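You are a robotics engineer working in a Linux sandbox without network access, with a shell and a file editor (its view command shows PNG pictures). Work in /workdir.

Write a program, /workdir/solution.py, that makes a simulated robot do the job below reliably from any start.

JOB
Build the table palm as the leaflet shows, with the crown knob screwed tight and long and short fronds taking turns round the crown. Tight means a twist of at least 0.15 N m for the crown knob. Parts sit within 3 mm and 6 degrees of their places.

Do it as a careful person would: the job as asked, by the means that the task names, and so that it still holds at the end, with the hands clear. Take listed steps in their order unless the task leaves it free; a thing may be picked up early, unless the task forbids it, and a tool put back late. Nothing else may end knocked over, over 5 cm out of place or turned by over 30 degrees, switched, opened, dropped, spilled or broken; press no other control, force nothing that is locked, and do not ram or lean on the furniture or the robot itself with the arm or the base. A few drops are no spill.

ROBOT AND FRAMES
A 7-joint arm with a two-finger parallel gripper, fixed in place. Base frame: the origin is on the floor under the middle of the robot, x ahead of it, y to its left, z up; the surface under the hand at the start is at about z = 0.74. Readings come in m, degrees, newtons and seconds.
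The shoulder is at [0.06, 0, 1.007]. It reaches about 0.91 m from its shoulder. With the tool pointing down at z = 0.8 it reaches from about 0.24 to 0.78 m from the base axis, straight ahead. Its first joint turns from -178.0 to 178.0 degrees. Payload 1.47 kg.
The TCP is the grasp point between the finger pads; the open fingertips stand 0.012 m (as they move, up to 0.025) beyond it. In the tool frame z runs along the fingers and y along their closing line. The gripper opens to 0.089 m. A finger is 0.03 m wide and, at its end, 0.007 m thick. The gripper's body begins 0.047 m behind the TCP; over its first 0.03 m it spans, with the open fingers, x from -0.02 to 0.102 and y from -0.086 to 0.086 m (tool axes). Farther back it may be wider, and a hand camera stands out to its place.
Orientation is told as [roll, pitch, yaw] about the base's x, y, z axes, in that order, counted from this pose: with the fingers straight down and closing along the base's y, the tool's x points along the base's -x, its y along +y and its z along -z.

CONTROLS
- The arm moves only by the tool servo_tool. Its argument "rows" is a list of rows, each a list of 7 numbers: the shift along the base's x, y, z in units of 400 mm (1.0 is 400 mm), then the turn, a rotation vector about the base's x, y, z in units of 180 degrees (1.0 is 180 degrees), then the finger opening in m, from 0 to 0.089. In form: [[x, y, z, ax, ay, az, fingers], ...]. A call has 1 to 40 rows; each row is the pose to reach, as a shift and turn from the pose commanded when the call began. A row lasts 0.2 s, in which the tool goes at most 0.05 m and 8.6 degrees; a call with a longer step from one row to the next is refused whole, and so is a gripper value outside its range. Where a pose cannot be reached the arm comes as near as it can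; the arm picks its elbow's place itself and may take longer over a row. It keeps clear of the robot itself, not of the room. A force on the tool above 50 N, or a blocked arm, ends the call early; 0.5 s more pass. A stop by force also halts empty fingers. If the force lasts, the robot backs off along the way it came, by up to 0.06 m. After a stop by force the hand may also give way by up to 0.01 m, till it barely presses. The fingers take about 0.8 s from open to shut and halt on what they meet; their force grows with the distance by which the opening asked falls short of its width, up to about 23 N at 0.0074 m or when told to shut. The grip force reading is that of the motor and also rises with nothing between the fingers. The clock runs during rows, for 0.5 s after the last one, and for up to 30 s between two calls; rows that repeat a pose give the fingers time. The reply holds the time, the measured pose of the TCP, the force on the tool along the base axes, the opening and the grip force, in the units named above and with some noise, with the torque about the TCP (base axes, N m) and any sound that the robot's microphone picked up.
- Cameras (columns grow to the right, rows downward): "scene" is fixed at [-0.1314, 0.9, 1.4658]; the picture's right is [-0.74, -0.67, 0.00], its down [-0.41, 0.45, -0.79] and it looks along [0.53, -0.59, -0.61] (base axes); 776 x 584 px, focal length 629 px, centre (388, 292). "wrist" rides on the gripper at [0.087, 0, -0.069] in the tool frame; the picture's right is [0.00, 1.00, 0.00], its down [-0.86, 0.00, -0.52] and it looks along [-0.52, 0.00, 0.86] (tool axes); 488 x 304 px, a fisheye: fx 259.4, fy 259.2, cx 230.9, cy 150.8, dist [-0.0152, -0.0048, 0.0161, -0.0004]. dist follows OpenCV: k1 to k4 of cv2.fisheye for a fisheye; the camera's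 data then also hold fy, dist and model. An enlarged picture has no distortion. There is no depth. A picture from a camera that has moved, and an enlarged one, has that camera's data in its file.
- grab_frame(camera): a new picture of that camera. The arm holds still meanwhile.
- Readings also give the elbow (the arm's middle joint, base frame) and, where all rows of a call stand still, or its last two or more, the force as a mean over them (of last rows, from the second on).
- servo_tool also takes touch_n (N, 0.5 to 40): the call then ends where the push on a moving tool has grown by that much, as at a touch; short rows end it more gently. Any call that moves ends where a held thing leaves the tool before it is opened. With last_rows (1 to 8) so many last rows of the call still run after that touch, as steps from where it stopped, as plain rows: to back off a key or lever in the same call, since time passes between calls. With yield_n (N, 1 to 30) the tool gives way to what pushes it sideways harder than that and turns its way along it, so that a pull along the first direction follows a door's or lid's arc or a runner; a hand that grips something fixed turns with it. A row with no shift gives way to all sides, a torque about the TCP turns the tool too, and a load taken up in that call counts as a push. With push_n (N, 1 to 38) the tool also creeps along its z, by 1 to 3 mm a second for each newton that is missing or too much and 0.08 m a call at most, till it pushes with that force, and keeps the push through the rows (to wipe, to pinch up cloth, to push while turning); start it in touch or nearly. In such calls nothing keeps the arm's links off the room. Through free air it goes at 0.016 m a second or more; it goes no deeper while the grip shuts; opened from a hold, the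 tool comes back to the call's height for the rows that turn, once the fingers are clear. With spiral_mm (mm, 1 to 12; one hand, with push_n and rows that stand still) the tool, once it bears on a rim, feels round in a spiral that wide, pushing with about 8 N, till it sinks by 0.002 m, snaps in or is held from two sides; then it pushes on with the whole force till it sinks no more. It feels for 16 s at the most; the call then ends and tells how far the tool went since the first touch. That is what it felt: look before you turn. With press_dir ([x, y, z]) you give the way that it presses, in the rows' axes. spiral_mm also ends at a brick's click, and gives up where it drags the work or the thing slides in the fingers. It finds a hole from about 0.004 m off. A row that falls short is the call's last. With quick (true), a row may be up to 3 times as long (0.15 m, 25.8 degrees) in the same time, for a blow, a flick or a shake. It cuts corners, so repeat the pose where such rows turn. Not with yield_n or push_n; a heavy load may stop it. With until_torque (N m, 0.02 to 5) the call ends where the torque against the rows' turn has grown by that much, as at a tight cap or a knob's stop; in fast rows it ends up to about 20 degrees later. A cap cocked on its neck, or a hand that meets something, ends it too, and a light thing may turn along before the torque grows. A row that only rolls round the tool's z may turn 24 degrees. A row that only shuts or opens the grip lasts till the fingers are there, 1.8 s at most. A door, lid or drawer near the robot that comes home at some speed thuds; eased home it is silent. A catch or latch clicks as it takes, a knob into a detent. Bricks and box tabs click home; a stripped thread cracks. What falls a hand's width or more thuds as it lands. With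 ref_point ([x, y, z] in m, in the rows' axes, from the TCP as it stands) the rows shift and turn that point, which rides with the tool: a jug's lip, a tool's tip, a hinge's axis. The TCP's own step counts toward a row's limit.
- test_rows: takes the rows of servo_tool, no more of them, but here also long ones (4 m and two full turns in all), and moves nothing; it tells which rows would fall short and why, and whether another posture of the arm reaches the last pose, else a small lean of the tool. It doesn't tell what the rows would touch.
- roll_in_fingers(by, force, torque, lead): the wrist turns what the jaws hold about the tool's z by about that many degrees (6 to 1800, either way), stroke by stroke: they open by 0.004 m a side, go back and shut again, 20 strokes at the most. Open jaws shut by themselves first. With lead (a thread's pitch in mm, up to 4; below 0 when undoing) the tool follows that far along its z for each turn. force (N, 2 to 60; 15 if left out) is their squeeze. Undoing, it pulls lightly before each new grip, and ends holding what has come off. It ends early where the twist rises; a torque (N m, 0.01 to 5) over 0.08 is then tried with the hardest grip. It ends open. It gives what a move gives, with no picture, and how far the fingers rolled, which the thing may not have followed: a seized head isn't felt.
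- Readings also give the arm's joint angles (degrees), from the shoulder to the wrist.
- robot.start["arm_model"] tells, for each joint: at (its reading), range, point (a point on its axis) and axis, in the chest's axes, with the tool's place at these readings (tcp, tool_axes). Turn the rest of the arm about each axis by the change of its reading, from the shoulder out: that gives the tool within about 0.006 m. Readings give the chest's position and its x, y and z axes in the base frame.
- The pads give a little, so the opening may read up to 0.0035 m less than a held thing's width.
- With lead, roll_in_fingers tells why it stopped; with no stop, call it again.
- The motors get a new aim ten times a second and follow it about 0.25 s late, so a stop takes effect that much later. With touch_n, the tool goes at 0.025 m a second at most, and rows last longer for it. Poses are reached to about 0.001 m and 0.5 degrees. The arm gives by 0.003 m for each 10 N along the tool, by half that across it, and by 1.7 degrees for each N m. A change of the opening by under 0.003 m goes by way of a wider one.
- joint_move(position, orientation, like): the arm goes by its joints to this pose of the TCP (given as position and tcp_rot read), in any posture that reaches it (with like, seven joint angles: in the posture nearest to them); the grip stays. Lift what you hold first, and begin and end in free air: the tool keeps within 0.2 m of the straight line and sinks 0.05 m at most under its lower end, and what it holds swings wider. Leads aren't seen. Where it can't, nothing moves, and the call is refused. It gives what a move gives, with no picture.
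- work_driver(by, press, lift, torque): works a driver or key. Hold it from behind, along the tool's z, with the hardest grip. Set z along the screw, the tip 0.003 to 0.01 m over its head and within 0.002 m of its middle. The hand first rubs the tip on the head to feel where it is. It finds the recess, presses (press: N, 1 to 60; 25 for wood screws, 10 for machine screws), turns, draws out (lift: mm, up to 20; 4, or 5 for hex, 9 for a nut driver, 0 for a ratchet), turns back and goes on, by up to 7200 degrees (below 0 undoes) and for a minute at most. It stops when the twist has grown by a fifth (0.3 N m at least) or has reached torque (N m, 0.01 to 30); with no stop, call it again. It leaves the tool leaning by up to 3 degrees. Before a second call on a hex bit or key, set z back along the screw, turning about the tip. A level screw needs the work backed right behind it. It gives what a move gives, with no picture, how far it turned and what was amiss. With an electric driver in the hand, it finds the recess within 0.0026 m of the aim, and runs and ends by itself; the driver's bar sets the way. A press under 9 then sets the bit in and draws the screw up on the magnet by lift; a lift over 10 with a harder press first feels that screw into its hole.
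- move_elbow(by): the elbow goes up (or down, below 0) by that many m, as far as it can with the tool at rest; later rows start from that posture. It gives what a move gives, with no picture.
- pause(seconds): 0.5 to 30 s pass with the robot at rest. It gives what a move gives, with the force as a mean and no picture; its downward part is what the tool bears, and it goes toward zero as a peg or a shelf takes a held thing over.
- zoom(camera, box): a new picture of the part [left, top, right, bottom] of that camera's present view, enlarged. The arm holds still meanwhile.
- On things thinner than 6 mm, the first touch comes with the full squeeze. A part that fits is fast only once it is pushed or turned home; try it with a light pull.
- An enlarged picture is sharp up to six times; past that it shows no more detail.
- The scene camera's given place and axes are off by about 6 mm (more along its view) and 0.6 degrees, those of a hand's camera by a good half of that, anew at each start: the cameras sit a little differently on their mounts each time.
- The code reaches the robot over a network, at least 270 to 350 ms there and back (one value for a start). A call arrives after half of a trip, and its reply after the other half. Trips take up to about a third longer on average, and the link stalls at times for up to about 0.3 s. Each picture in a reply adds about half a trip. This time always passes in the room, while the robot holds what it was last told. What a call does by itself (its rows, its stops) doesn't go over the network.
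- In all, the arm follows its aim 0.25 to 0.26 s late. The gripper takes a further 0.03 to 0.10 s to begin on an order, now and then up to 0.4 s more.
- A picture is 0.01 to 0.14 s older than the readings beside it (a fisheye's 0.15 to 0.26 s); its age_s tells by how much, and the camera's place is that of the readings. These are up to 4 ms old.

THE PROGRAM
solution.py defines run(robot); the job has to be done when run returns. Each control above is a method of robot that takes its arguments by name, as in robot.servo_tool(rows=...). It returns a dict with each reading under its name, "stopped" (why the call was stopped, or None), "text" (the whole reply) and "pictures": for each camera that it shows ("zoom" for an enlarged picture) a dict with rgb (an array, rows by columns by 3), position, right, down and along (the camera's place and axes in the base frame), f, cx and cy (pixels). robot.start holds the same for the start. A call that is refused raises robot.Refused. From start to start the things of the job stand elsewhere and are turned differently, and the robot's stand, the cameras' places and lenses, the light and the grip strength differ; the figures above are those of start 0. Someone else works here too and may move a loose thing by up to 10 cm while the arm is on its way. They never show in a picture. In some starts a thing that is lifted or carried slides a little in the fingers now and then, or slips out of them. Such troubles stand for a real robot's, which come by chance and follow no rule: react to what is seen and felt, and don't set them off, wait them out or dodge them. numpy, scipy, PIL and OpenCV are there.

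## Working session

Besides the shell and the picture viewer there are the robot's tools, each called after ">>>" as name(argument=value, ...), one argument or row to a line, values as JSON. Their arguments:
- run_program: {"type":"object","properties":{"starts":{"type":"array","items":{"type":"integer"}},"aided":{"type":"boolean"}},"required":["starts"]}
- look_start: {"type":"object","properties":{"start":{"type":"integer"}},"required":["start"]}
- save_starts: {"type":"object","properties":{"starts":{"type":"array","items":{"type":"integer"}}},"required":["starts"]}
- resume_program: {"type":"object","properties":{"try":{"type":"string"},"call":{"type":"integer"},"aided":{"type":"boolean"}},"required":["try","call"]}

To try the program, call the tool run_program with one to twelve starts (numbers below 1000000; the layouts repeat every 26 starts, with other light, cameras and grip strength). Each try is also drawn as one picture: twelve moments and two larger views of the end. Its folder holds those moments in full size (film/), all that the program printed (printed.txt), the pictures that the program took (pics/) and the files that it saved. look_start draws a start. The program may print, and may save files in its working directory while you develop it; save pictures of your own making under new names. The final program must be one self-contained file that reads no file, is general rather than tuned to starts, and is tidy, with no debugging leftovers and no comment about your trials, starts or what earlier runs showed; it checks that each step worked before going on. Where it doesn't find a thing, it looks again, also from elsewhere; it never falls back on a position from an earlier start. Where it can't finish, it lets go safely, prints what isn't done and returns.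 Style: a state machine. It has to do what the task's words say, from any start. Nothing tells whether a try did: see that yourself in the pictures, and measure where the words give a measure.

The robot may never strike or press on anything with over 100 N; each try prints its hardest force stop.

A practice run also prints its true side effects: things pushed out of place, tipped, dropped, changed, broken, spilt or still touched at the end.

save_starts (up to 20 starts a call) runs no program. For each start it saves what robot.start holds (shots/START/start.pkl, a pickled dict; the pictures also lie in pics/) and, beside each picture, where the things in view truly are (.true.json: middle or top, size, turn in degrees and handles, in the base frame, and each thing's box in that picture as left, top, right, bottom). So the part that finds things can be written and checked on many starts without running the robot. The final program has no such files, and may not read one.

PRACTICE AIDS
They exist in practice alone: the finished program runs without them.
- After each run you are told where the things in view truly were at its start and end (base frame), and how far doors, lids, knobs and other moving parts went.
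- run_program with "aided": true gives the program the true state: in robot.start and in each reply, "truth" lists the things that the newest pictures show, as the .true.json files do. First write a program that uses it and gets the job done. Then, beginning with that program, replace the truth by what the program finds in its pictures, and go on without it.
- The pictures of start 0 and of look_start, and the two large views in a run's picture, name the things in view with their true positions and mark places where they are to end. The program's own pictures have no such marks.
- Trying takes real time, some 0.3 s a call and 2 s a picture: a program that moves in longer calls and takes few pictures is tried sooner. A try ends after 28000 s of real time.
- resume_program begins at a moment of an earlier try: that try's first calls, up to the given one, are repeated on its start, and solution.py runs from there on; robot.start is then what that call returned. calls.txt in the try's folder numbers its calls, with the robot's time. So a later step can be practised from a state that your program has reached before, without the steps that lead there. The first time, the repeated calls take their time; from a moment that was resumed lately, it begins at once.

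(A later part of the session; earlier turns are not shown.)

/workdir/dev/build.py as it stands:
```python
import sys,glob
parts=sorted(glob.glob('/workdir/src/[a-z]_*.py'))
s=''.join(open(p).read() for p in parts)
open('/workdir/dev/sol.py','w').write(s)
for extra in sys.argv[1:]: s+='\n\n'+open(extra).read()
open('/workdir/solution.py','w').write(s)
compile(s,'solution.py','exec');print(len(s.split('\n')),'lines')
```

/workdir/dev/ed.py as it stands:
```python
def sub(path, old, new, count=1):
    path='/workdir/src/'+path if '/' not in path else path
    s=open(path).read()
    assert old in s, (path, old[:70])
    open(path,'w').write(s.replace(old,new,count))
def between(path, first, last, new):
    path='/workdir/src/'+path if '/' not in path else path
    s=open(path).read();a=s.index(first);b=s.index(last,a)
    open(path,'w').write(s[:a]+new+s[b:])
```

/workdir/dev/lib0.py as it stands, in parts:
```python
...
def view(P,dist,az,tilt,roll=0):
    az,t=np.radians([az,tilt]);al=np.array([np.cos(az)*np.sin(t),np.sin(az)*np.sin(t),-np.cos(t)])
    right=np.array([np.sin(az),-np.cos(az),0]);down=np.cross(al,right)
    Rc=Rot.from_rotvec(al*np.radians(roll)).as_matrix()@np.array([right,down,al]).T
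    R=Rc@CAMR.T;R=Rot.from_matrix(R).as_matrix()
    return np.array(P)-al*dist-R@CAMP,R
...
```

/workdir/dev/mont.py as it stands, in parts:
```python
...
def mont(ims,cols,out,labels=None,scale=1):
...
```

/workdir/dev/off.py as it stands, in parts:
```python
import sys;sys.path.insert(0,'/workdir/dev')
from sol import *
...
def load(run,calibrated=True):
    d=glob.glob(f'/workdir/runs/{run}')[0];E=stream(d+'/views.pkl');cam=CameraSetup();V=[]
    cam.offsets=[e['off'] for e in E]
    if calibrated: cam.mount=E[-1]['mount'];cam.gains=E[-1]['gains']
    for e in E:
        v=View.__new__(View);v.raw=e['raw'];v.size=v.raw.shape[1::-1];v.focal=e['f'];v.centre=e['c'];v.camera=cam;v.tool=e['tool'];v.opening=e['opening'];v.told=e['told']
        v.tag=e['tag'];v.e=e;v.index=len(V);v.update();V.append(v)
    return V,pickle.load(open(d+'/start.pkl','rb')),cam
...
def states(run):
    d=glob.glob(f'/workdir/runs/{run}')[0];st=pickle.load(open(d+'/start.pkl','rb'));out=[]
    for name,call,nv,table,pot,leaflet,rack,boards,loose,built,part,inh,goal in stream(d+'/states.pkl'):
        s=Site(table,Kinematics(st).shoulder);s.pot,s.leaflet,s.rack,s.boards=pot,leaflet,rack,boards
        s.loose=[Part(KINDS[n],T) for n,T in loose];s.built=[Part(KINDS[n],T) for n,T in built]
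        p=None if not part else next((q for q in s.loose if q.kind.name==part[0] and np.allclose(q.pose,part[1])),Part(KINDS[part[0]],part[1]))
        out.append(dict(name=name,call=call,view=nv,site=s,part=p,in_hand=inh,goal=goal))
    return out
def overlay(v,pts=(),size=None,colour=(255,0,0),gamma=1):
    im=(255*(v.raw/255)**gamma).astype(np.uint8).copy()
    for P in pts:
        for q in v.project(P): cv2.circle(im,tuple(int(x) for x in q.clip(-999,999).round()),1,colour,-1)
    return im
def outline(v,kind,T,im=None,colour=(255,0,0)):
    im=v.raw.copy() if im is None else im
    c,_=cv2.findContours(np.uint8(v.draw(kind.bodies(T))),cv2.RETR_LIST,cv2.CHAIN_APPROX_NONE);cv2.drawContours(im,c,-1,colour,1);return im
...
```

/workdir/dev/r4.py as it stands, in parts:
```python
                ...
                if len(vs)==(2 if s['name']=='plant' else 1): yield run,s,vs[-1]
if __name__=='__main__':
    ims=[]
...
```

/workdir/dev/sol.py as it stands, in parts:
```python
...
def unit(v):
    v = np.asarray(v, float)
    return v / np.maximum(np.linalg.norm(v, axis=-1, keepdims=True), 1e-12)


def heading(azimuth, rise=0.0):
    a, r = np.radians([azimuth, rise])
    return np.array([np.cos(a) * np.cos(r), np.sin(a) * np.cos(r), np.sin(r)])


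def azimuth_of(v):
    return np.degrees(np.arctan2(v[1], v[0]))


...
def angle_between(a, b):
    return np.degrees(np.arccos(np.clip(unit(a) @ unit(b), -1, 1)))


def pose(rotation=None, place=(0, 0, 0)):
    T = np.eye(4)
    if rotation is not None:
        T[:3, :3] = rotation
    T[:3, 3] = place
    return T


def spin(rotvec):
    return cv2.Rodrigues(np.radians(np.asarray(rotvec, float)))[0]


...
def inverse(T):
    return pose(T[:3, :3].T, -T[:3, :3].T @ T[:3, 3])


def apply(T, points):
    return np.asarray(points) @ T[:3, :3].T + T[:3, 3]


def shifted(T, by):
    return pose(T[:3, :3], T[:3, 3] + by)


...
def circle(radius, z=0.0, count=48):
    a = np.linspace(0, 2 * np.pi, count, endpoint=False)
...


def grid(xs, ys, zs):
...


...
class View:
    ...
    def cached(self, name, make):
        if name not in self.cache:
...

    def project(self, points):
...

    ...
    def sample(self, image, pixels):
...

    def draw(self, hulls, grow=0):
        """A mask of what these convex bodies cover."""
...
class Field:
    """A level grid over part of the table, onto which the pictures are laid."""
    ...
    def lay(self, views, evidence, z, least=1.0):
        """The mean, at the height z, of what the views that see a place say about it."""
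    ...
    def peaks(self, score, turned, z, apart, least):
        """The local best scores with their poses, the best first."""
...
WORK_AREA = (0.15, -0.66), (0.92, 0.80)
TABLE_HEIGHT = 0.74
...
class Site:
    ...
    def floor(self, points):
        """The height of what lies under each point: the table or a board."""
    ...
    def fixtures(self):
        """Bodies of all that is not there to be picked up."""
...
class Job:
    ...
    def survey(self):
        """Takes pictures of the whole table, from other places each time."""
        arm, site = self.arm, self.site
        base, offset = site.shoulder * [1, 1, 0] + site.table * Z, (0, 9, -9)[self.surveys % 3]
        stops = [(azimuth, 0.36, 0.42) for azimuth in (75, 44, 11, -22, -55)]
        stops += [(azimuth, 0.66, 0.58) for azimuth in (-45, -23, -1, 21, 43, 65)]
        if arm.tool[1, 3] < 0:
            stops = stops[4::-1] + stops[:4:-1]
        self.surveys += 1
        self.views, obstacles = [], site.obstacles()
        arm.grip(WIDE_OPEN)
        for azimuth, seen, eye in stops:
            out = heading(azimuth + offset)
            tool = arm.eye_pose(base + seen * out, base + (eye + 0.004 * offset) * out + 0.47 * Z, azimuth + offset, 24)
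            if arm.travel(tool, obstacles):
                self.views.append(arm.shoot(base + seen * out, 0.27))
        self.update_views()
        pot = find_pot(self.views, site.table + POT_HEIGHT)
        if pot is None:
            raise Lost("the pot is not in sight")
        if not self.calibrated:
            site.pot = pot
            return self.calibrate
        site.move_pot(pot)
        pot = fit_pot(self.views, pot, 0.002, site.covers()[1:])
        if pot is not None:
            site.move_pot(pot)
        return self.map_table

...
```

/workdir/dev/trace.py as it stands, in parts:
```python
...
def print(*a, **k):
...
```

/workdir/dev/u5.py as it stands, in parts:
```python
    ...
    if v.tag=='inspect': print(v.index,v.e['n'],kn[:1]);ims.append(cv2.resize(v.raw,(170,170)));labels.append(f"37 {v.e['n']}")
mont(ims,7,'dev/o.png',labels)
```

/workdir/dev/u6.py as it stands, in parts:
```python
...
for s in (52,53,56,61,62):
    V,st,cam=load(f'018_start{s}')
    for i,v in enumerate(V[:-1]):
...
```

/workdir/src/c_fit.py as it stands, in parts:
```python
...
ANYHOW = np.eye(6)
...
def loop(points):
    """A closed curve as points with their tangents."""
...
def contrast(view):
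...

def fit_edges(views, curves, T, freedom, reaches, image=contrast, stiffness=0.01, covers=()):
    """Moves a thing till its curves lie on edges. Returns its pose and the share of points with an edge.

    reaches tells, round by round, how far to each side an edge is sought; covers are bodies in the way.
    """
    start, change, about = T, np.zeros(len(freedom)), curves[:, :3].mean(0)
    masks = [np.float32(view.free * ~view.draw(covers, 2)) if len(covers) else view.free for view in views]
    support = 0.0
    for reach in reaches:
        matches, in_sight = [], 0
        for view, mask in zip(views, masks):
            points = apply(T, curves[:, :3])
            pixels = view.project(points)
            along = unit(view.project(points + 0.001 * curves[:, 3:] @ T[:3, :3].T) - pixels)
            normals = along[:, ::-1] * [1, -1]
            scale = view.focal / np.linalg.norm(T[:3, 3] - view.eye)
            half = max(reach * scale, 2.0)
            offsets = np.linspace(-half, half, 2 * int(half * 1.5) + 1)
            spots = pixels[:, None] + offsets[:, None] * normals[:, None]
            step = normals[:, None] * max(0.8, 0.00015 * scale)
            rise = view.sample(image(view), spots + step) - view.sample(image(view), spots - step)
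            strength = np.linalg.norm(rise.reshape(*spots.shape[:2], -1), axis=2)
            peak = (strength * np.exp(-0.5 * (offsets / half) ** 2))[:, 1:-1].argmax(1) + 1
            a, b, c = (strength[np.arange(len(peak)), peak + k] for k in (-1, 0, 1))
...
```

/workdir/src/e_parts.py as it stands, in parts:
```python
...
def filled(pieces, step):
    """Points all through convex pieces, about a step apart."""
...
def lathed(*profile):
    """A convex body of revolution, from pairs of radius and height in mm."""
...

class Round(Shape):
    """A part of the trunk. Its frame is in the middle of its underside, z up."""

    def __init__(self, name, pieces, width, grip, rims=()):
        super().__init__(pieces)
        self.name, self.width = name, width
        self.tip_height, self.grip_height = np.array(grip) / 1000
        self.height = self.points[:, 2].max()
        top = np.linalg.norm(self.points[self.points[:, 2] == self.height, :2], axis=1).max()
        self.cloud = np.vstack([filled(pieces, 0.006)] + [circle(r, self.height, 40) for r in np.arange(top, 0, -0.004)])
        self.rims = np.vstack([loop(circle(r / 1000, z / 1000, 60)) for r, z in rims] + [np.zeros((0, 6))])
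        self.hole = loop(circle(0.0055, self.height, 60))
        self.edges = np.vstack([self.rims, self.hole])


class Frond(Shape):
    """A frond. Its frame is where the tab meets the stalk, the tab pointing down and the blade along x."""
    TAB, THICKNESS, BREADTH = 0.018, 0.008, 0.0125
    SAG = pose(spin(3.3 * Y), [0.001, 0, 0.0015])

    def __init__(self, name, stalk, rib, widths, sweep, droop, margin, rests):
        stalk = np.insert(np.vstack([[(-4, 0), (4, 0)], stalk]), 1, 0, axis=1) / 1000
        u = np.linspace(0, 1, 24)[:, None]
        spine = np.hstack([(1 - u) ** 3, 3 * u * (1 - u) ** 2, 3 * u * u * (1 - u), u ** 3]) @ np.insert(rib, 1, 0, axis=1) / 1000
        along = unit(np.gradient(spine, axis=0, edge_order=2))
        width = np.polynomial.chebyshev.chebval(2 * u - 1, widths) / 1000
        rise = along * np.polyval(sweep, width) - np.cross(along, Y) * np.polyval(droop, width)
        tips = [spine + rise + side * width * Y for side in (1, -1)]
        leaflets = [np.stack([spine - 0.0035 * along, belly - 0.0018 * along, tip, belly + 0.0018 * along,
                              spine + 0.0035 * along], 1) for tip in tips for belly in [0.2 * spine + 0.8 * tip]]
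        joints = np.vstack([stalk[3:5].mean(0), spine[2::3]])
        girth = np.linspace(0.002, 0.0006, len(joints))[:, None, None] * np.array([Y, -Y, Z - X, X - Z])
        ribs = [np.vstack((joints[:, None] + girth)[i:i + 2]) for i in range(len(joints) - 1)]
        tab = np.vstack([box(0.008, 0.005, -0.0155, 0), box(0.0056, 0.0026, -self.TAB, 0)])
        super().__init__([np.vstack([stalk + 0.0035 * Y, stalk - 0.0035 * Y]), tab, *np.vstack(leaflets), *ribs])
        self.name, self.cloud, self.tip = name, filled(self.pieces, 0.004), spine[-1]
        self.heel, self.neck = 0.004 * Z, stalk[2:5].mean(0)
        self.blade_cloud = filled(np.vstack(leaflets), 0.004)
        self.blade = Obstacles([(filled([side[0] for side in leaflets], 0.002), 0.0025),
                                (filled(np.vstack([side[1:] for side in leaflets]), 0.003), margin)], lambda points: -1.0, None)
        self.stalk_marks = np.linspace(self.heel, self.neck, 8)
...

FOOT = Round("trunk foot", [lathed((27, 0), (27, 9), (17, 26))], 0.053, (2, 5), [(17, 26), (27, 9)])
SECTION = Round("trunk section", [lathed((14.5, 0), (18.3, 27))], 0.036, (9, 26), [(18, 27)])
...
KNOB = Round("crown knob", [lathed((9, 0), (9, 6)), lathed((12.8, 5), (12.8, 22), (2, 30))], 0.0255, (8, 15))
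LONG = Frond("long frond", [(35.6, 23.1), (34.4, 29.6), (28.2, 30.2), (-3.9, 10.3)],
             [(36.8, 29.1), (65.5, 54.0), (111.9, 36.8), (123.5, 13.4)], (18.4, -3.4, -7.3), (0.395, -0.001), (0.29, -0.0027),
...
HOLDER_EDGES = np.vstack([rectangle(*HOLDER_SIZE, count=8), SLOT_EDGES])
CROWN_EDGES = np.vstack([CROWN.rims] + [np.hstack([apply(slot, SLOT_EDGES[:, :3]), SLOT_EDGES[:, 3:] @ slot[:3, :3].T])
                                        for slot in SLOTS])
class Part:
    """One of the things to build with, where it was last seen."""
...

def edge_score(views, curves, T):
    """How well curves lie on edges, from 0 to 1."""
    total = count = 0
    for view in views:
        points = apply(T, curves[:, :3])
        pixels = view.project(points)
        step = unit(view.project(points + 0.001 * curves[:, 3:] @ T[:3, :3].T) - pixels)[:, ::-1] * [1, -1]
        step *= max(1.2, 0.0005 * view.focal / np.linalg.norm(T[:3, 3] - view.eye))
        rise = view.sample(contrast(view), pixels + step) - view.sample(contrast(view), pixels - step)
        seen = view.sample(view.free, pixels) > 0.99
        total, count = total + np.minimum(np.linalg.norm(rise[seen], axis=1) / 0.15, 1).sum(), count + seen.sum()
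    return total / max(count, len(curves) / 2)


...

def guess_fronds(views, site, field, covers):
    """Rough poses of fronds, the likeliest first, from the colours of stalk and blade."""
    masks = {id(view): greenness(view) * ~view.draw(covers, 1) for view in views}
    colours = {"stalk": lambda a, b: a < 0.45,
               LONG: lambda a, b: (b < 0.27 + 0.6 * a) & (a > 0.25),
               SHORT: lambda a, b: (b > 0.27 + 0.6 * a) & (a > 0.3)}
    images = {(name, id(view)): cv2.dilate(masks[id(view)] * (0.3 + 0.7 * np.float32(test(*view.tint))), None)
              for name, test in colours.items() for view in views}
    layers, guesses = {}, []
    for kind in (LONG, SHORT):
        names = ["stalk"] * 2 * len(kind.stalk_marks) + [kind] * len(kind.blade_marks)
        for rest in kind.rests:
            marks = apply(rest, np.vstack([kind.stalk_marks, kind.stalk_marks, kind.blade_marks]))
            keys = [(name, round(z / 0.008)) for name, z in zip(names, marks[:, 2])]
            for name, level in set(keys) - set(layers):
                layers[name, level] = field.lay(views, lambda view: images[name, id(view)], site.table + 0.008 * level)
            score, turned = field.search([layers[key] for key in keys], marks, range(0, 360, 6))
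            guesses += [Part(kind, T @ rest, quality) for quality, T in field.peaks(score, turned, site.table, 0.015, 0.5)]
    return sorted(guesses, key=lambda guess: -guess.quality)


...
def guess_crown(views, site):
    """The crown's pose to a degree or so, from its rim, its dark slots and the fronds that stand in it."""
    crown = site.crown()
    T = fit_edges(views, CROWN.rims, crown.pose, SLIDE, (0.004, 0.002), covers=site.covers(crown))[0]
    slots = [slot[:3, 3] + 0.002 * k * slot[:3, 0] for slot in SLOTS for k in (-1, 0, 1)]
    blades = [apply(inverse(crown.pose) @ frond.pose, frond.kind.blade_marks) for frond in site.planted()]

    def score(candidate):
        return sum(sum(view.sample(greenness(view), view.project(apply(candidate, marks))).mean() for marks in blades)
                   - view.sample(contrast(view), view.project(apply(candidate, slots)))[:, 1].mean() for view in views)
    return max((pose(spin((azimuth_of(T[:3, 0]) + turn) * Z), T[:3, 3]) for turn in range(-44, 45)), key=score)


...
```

```bash
cd /workdir; cp -r src /tmp/src_017; cat > dev/e1.py <<'E'
from ed import *
# fit_edges with curves that depend on the view
sub('c_fit.py','''    reaches tells, round by round, how far to each side an edge is sought; covers are bodies in the way.
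    """
    start, change, about = T, np.zeros(len(freedom)), curves[:, :3].mean(0)
''','''    The curves may be a function of view and pose. reaches tells, round by round, how far to each side an edge is sought;
    covers are bodies in the way.
    """
    curves_in = curves if callable(curves) else lambda *_, fixed=curves: fixed
    start, change, about = T, np.zeros(len(freedom)), curves_in(views[0], T)[:, :3].mean(0)
''')
sub('c_fit.py','''        for view, mask in zip(views, masks):
            points = apply(T, curves[:, :3])
            pixels = view.project(points)
            along = unit(view.project(points + 0.001 * curves[:, 3:] @ T[:3, :3].T) - pixels)
            normals = along[:, ::-1] * [1, -1]
''','''        for view, mask in zip(views, masks):
            curves = curves_in(view, T)
            pixels, normals = across(view, curves, T)
''')
sub('c_fit.py','''def fit_edges(''','''def across(view, curves, T):
    """Where the points of curves lie in the picture, and the directions across the curves there."""
    points = apply(T, curves[:, :3])
    pixels = view.project(points)
    return pixels, unit(view.project(points + 0.001 * curves[:, 3:] @ T[:3, :3].T) - pixels)[:, ::-1] * [1, -1]


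def fit_edges(''')
between('e_parts.py','class Round(Shape):','class Frond(Shape):','''class Round(Shape):
    """A part of the trunk, or the knob. Its frame is in the middle of its underside, z up."""
    SPACING = 0.002

    def __init__(self, name, profile, smooth, width, grip, tilts):
        """The profile runs from the underside to the top; its smooth corners show only in the outline."""
        super().__init__([lathed(*profile)])
        self.name, self.width, self.tilts = name, width, tilts
        self.tip_height, self.grip_height = np.array(grip) / 1000
        self.profile = np.array([(0, 0), *profile, (0, profile[-1][1])]) / 1000
        self.normals = unit(np.diff(self.profile, axis=0))[:, ::-1] * [1, -1]
        self.height = self.profile[-1, 1]
        top = self.profile[self.profile[:, 1] == self.height, 0].max()
        self.cloud = np.vstack([filled(self.pieces, 0.006)] + [circle(r, self.height, 40) for r in np.arange(top, 0, -0.004)])
        self.hole, self.rim = loop(circle(0.0055, self.height, 60)), loop(circle(top, self.height, 60))
        circles = [loop(circle(r, z, int(2 * np.pi * r / self.SPACING))) for r, z in self.profile[1:-1]]
        self.circles = np.vstack(circles)
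        self.corner = np.concatenate([np.full(len(points), k) for k, points in enumerate(circles)])
        self.sharp = ~np.isin(self.corner, smooth)

    def edges(self, view, T):
        """The curves that this view shows of the part."""
        eye = apply(inverse(T), view.eye)
        offsets = (self.normals * (self.profile[:-1] - [0, eye[2]])).sum(1)
        outward = unit(self.circles[:, :2]) @ eye[:2]
        below, above = (self.normals[band, 0] * outward > offsets[band] for band in (self.corner, self.corner + 1))
        curves = [self.circles[(below ^ above) | (below & self.sharp)]]
        for a, b, reach, offset in zip(self.profile, self.profile[1:], self.normals[:, 0] * np.hypot(*eye[:2]), offsets):
            for turn in np.degrees(np.arccos(offset / reach)) * np.array([1, -1]) if abs(offset) < reach else ():
                first, last = (r * heading(azimuth_of(eye) + turn) + z * Z for r, z in (a, b))
                line = np.linspace(first, last, int(np.linalg.norm(b - a) / self.SPACING) + 2)[1:]
                curves.append(np.hstack([line, np.tile(unit(last - first), (len(line), 1))]))
        return np.vstack(curves)

    def resting(self, tilt, yaw, place):
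        """Its pose with its middle over the place and its lowest point on it."""
        turn = spin(yaw * Z) @ spin(tilt * Y)
        return pose(turn, place - (turn @ self.middle) * [1, 1, 0] - (self.points @ turn[2]).min() * Z)


''')
between('e_parts.py','FOOT = Round(','LONG = Frond(','''FOOT = Round("trunk foot", [(5.5, 0), (7.2, 0), (27, 0), (27, 9), (17, 26), (5.5, 26)], [], 0.053, (2, 5), (0, 120, 180))
SECTION = Round("trunk section", [(5.5, 0), (7.2, 0), (14.3, 0), (18.1, 27), (5.5, 27)], [], 0.036, (9, 26), (0, 82, 180))
COCONUTS = Round("coconut ring", [(5.5, 0), (16, 0), (22, 2), (25.5, 8), (22, 14), (16, 16), (5.5, 16)], [2, 3, 4],
                 0.048, (2, 7), (0, 90))
CROWN = Round("crown", [(5.5, 0), (26, 0), (29, 5), (29, 22), (5.5, 22)], [], 0.058, (5, 14), (0, 90, 180))
KNOB = Round("crown knob", [(2.7, 0), (9, 0), (9, 6), (12.8, 7), (12.8, 22), (2, 30)], [2, 3, 4, 5], 0.0255, (8, 15), (0, 90, 180))
''')
sub('e_parts.py','np.vstack([CROWN.rims] +','np.vstack([CROWN.rim] +')
sub('e_parts.py','fit_edges(views, CROWN.rims,','fit_edges(views, CROWN.rim,')
E
PYTHONPATH=dev python dev/e1.py; python dev/build.py; cat > dev/u7.py <<'E'
import sys;sys.path.insert(0,'/workdir/dev')
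from off import *
def strengths(view, curves, T, shifts):
    pixels, normals = across(view, curves, T)
    spots = pixels + (view.project(T[:3, 3] + shifts) - view.project(T[:3, 3]))[:, None]
    step = normals * max(1.0, 0.0005 * view.focal / np.linalg.norm(T[:3, 3] - view.eye))
    rise = view.sample(contrast(view), spots + step) - view.sample(contrast(view), spots - step)
    return np.linalg.norm(rise, axis=2), view.sample(view.free, spots) > 0.99
def poses_of(kind, place, tilts):
    return [kind.resting(tilt, yaw, place) for tilt in tilts for yaw in (range(0, 360, 12) if tilt % 180 else (0,))]
SH=grid(np.arange(-6,6.1,1),np.arange(-6,6.1,1),[0])/1000
def judge(views, kind, T, thr=0.12, base=0.5):
    total=0
    for v in views:
        s,seen=strengths(v,kind.edges(v,T),T,SH)
        g=((np.minimum(s/thr,1)-base)*seen).sum(1).reshape(13,13).astype(np.float32)
        total=total+cv2.dilate(g,np.ones((2,2)))
    k=total.argmax();return total.flat[k]/len(views),shifted(T,SH[k])
if __name__=='__main__':
  ims=[];labels=[]
  for s in (52,53,54,55,56,58,61,62):
    V,st,cam=load(f'018_start{s}');site=states(f'018_start{s}')[-1]['site']
    last=max(v.index for v in V if v.tag=='survey');close=V[last+1:]
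    for vs in zip(close[::2],close[1::2]):
        v=vs[0];t=min(v.e['truth'],key=lambda t:np.linalg.norm(v.e['target']-t['centre']))
        kind={'section':SECTION,'foot':FOOT,'ring':COCONUTS,'crown':CROWN}[t['name'].split()[-1]]
        place=np.array(t['centre'])+[0.003,-0.002,0];place[2]=site.floor(place[None])[0];t0=time.time();res=[]
        for tilt in kind.tilts:
            g,T=max((judge(vs,kind,T) for T in poses_of(kind,place,[tilt])),key=lambda x:x[0])
            T2,sup=fit_edges(vs,kind.edges,T,ANYHOW,(0.003,0.002,0.001),stiffness=0.05)
            g2=np.mean([((np.minimum(strengths(v,kind.edges(v,T2),T2,np.zeros((1,3)))[0]/0.12,1)-0.5)).sum() for v in vs])
            res.append((g2,round(g),tilt,T2,sup))
        g2,g,tilt,T,sup=max(res,key=lambda r:r[0])
        print(s,t['name'][-7:],t['tilt'],'->',round(angle_between(T[:3,2],Z)),((apply(T,kind.middle)-t['centre'])*1000).round(1),round(sup,2),[(r[2],r[1],round(r[0])) for r in res],round(time.time()-t0,1))
        im=overlay(v,[apply(T,kind.edges(v,T)[:,:3])],gamma=0.7)
        c=v.project(v.e['target']).astype(int);h=int(0.04*v.focal/np.linalg.norm(v.eye-v.e['target']))
        ims.append(cv2.resize(cv2.getRectSubPix(im,(2*h,2*h),tuple(map(float,c))),(170,170),interpolation=cv2.INTER_AREA));labels.append(f"{s} {t['tilt']}")
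  mont(ims,7,'dev/o.png',labels)
E
OMP_NUM_THREADS=1 python dev/u7.py
```

```text
2298 lines
52 nk foot 180 -> 180 [ 1.   0.5 -1.5] 0.75 [(0, 3, -4), (120, -3, 2), (180, 79, 81)] 1.2
52 section 23 -> 82 [ 3.  -0.5 -2.8] 0.25 [(0, 23, 20), (82, 30, 29), (180, 6, 2)] 0.7
52 section 81 -> 82 [ 0.6  0.5 -0.2] 0.56 [(0, 19, 18), (82, 40, 43), (180, 0, 1)] 0.7
52 ut ring 180 -> 1 [ 0.6  0.8 -0.4] 0.55 [(0, 61, 61), (90, 23, 13)] 0.9
53 section 81 -> 83 [ 0.3 -1.  -0.4] 0.64 [(0, 3, 4), (82, 35, 36), (180, 11, 13)] 0.7
53 section 81 -> 82 [ 0.7  0.3 -0.7] 0.6 [(0, 16, 16), (82, 52, 53), (180, 13, 12)] 0.7
53 ut ring 180 -> 1 [-0.5 -0.1 -0.1] 0.58 [(0, 59, 59), (90, 26, 17)] 0.9
53 d crown 180 -> 180 [-0.4 -0.3  0. ] 0.92 [(0, 34, 74), (90, -12, -17), (180, 112, 122)] 0.9
54 nk foot 59 -> 175 [  7.7   1.6 -15.2] 0.26 [(0, -7, -13), (120, 5, 6), (180, 12, 12)] 0.8
54 section 180 -> 179 [0.7 0.7 0.4] 0.6 [(0, 14, 12), (82, 21, 19), (180, 56, 59)] 0.6
54 section 81 -> 82 [-0.3  0.7 -0.7] 0.63 [(0, 21, 22), (82, 42, 44), (180, 17, 17)] 0.7
54 section 81 -> 82 [ 4.7 -5.1 -3.1] 0.25 [(0, 8, 3), (82, 23, 13), (180, -2, -1)] 0.5
54 section 180 -> 178 [0.3 1.4 0.5] 0.61 [(0, 7, 9), (82, 19, 16), (180, 56, 53)] 0.6
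54 d crown 180 -> 180 [ 0.1  0.4 -0.1] 0.92 [(0, 34, 26), (90, -18, -19), (180, 122, 123)] 0.8
55 section 180 -> 179 [ 0.   0.9 -0.6] 0.53 [(0, 1, 8), (82, 12, 13), (180, 53, 49)] 0.6
55 section 81 -> 83 [-0.2  1.  -0.2] 0.6 [(0, 8, 10), (82, 41, 43), (180, 6, 5)] 0.6
55 ut ring 90 -> 90 [-0.1  0.3 -0. ] 0.57 [(0, 23, 20), (90, 54, 68)] 0.5
56 section 81 -> 79 [-1.2  0.6 -0.5] 0.47 [(0, 22, 22), (82, 45, 45), (180, 12, 15)] 0.6
56 section 81 -> 80 [-1.4 -0.1 -0.8] 0.5 [(0, 16, 18), (82, 46, 43), (180, 15, 11)] 0.7
56 section 81 -> 82 [-0.9 -0.3  0. ] 0.59 [(0, 18, 14), (82, 49, 41), (180, 13, 14)] 0.7
56 ut ring 180 -> 0 [-0.5 -0.3 -0.3] 0.6 [(0, 63, 64), (90, 17, 12)] 0.5
56 d crown 90 -> 90 [-0.8 -0.4 -0.8] 0.92 [(0, -10, -8), (90, 66, 101), (180, -16, -19)] 0.9
58 section 81 -> 81 [ 0.7  1.2 -0.2] 0.54 [(0, 13, 8), (82, 50, 42), (180, 6, 11)] 0.6
61 nk foot 119 -> 119 [-0.1  0.   0.2] 0.76 [(0, 9, 7), (120, 47, 81), (180, 30, 25)] 0.8
61 section 81 -> 82 [ 0.7  0.1 -1.3] 0.5 [(0, 19, 17), (82, 50, 51), (180, 9, 7)] 0.4
61 section 81 -> 78 [-0.4  0.4  1.1] 0.52 [(0, 10, 7), (82, 46, 35), (180, 19, 23)] 0.5
61 section 180 -> 179 [0.1 0.4 0.4] 0.58 [(0, -1, -3), (82, 12, 9), (180, 58, 59)] 0.5
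61 d crown 90 -> 90 [-0.  -0.1 -0.7] 0.87 [(0, -1, 6), (90, 102, 102), (180, 3, 0)] 0.7
62 nk foot 180 -> 180 [ 0.1 -0.3  0.1] 0.84 [(0, 3, 5), (120, -2, -5), (180, 71, 77)] 0.7
62 section 81 -> 84 [ 0.1 -0.4 -0.6] 0.58 [(0, 22, 22), (82, 47, 49), (180, 5, 4)] 0.5
62 section 180 -> 179 [-0.   0.8  0.1] 0.59 [(0, 4, 4), (82, 14, 15), (180, 52, 56)] 0.6
62 d crown 172 -> 172 [ 0.4  0.4 -0.2] 0.89 [(0, 48, 72), (90, 7, 3), (180, 58, 118)] 1.0
```

View /workdir/dev/o.png

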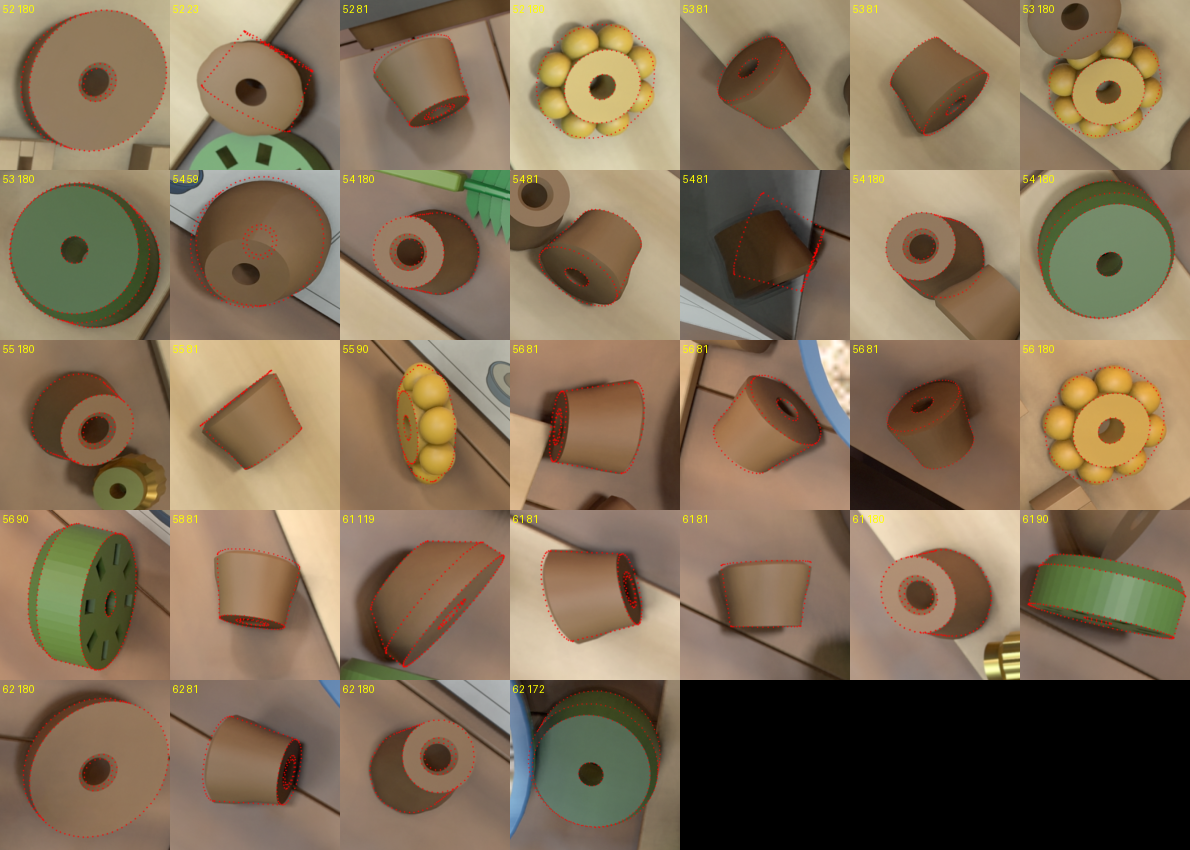

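```bash
cd /workdir; cat > dev/e2.py <<'E'
from ed import *
sub('e_parts.py','[(5.5, 0), (7.2, 0), (27, 0), (27, 9), (17, 26), (5.5, 26)], [], 0.053','[(5.5, 0), (7.2, 0), (27, 0), (26.5, 9), (17, 26), (5.5, 26)], [3], 0.053')
sub('e_parts.py','''[(5.5, 0), (7.2, 0), (14.3, 0), (18.1, 27), (5.5, 27)], [], 0.036''','''[(5.5, 0), (7.2, 0), (14.2, 0), (15.1, 11), (18.1, 24), (17.6, 27), (5.5, 27)], [3, 4],
                0.036''')
between('e_parts.py','def edge_score(','def guess_fronds(','''def ridges(view):
    """How clear an edge there is, from 0 to 1, at every pixel and across each of eight directions."""
    def make():
        width = max(0.0005 * view.focal / (view.eye[2] - TABLE_HEIGHT), 1.0)
        image = cv2.GaussianBlur(contrast(view), (0, 0), 0.6 * width)
        gx, gy = (cv2.Sobel(image, cv2.CV_32F, *order, scale=width / 4) for order in ((1, 0), (0, 1)))
        xx, xy, yy = (cv2.transform(product, np.ones((1, 3))) for product in (gx * gx, gx * gy, gy * gy))
        slopes = [np.sqrt(np.abs(c * c * xx + 2 * c * s * xy + s * s * yy)) for c, s, _ in np.float32(circle(1, count=16)[:8])]
        return np.dstack([np.clip((slopes[k] - 0.5 * slopes[k - 4]) / 0.08, 0, 1) for k in range(8)])
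    return view.cached("ridges", make)


def edge_evidence(view, curves, T, shifts=np.zeros((1, 3)), mask=None):
    """For each shift of the curves, the sum of the edges along them, and the number of their points in sight."""
    pixels, normals = across(view, curves, T)
    seen = view.sample(view.free if mask is None else mask, pixels) > 0.99
    spots = pixels[seen] + (view.project(T[:3, 3] + shifts) - view.project(T[:3, 3]))[:, None]
    columns, rows = (spots + 0.5).clip(0, np.array(view.size) - 1).astype(int).transpose(2, 0, 1)
    directions = np.round(np.arctan2(normals[seen, 1], normals[seen, 0]) * 8 / np.pi).astype(int) % 8
    return ridges(view)[rows, columns, directions].sum(1), seen.sum()


def edge_score(view, curves, T):
    """How well curves lie on edges, from 0 to 1."""
    total, count = edge_evidence(view, curves, T)
    return total[0] / max(count, len(curves) / 2)


def roundness(view):
    """How fully edges enclose each pixel, at the same distance on opposite sides."""
    def make():
        cell = 0.002 * view.focal / 0.52
        size = tuple(int(side / cell) for side in view.size)
        total = np.zeros(size[::-1], np.float32)
        for k, direction in enumerate(circle(1, count=16)[:8, :2]):
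            edges = cv2.dilate(cv2.resize(ridges(view)[..., k] * view.free, size, interpolation=cv2.INTER_AREA), None)
            sides = [[cv2.warpAffine(edges, np.column_stack([np.eye(2), np.round(side * r * direction)]), size)
                      for r in range(5, 18)] for side in (1, -1)]
            total += np.minimum(*sides).max(0) / 8
        return cv2.resize(cv2.GaussianBlur(total, (0, 0), 1), view.size)
    return view.cached("roundness", make)


def kinds_by_colour(view, points):
    """The round parts that have the colour of most of these points."""
    a, b = (np.median(view.sample(channel, view.project(points))) for channel in view.tint)
    if a > 0.15:
        return [CROWN] if b > 0.2 else []
    return [COCONUTS, KNOB] * int(b + 0.5 * a > 0.38) + [FOOT, SECTION] * int(a < -0.08 and b + 0.5 * a < 0.5)


def identify(views, site, place, options, reach, covers):
    """Of the options, pairs of a round kind and a tilt, the one that explains most edges near the place."""
    masks = [np.float32(view.free * ~view.draw(covers, 1)) for view in views]
    steps = np.arange(-reach, reach + 1e-6, 0.001)
    shifts, rough = grid(steps, steps, [0]), []
    for (kind, tilt), floor in itertools.product(options, set(site.floor(place + circle(0.015, count=8)))):
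        for yaw in range(0, 360, 12) if tilt % 180 else (0,):
            T, gain = kind.resting(tilt, yaw, [*place[:2], floor]), 0
            for view, mask in zip(views, masks):
                total, count = edge_evidence(view, kind.edges(view, T), T, shifts, mask)
                gain = gain + cv2.dilate(np.float32(total - 0.45 * count).reshape(len(steps), -1), np.ones((2, 2)))
            rough.append((gain.max(), kind, shifted(T, shifts[gain.argmax()])))
    best, most = Part(None, None, 0.0), 0.0
    for _, kind, T in sorted(rough, key=lambda guess: -guess[0])[:3]:
        T = fit_edges(views, kind.edges, T, ANYHOW, (0.003, 0.002, 0.001), stiffness=0.1, covers=covers)[0]
        near = grid(*[(-0.0005, 0, 0.0005)] * 2, [0])
        total, count = np.sum([(sums.max(), seen) for view, mask in zip(views, masks)
                               for sums, seen in [edge_evidence(view, kind.edges(view, T), T, near, mask)]], axis=0)
        if total - 0.45 * count > most:
            best, most = Part(kind, T, total / max(count, 0.4 * len(kind.edges(views[0], T)) * len(views))), total - 0.45 * count
    best.gain = most / len(views)
    return best


''')
E
PYTHONPATH=dev python dev/e2.py; python dev/build.py; cat > dev/u8.py <<'E'
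import sys;sys.path.insert(0,'/workdir/dev')
from off import *
def surveys(run):
    V,st,cam=load(run);S=states(run);out=[]
    for e in S:
        if e['name']=='map_table':
            last=max(v.index for v in V[:e['view']] if v.tag=='survey');first=last
            while first>0 and V[first-1].tag=='survey' and last-first<10: first-=1
            nxt=next((s for s in S if s['call']>=e['call'] and s is not e and S.index(s)>S.index(e)),None) if 0 else S[[id(x) for x in S].index(id(e))+1:][:1]
            if not nxt: continue
            truth={}
            for v in V[first:last+1]:
                for t in v.e['truth']: truth[t['name'],tuple(np.round(t['centre'],2))]=t
            out.append((V[first:last+1],nxt[0]['site'],list(truth.values()),e['call']))
    return out
NAMES={'trunk section':SECTION,'trunk foot':FOOT,'coconut ring':COCONUTS,'slotted crown':CROWN,'crown knob':KNOB}
if __name__=='__main__':
  for run in sys.argv[1:]:
    vs,site,truth,call=surveys(run)[-1];t0=time.time();field=Field(*WORK_AREA,0.002)
    covers=site.fixtures()+[b for p in site.loose if isinstance(p.kind,Frond) for b in p.bodies]
    score=field.lay(vs,lambda v:roundness(v)*~v.draw(covers,0),site.table+0.018)
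    pk=field.peaks(score,None,site.table+0.018,0.016,0.2);t1=time.time()
    res=[]
    for t in truth:
        if t['name'] in NAMES and 0.7<t['centre'][2]<0.79:
            d=[np.linalg.norm(T[:2,3]-t['centre'][:2]) for q,T in pk];k=int(np.argmin(d));res.append(f"{t['name'][-4:]}{t['tilt']}:#{k} {pk[k][0]:.2f} {d[k]*1000:.0f}mm")
    print(run,len(pk),round(t1-t0,1),res)
    cv2.imwrite('dev/o.png',np.uint8(255*score.T[::-1,::-1]))
E
OMP_NUM_THREADS=1 python dev/u8.py 018_start5{2,3,4,5,8} 018_start6{1,2} 018_start56
```

```text
2297 lines
018_start52 424 7.9 ['foot0:#0 1.00 3mm', 'tion0:#17 0.94 2mm', 'tion0:#6 0.99 3mm', 'tion0:#3 1.00 2mm', 'tion0:#10 0.98 4mm', 'ring0:#2 1.00 7mm', 'rown14:#7 0.99 4mm']
018_start53 458 8.0 ['foot0:#20 0.96 10mm', 'tion0:#5 1.00 5mm', 'tion0:#22 0.96 7mm', 'tion0:#2 1.00 1mm', 'tion0:#3 1.00 4mm', 'ring0:#0 1.00 2mm', 'rown0:#6 0.99 4mm']
018_start54 386 6.0 ['foot59:#14 0.96 9mm', 'tion180:#3 1.00 2mm', 'tion81:#4 1.00 0mm', 'tion81:#128 0.75 23mm', 'tion180:#0 1.00 2mm', 'ring0:#1 1.00 3mm', 'rown180:#16 0.96 4mm']
018_start55 499 8.0 ['foot0:#4 1.00 1mm', 'tion0:#5 1.00 2mm', 'tion0:#9 0.98 3mm', 'tion0:#6 0.99 3mm', 'tion0:#3 1.00 4mm', 'ring0:#2 1.00 6mm', 'rown0:#0 1.00 3mm']
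018_start58 463 6.5 ['foot0:#7 1.00 6mm', 'tion0:#6 1.00 5mm', 'tion0:#2 1.00 3mm', 'tion0:#5 1.00 6mm', 'tion0:#4 1.00 3mm', 'ring0:#0 1.00 4mm', 'rown0:#3 1.00 3mm']
018_start61 514 6.7 ['foot0:#1 1.00 1mm', 'tion0:#4 0.99 4mm', 'tion0:#3 1.00 1mm', 'tion0:#10 0.97 3mm', 'tion0:#7 0.99 5mm', 'ring0:#0 1.00 2mm', 'rown0:#5 0.99 8mm']
018_start62 432 6.9 ['foot0:#0 1.00 5mm', 'tion0:#4 1.00 2mm', 'tion0:#5 0.99 4mm', 'tion0:#2 1.00 4mm', 'tion0:#3 1.00 3mm', 'ring0:#1 1.00 6mm', 'rown0:#7 0.98 16mm']
018_start56 352 4.6 ['foot0:#0 1.00 4mm', 'tion0:#4 1.00 2mm', 'tion0:#36 0.92 4mm', 'tion0:#3 1.00 2mm', 'tion0:#2 1.00 1mm', 'ring0:#9 0.98 6mm', 'rown0:#13 0.97 14mm']
```

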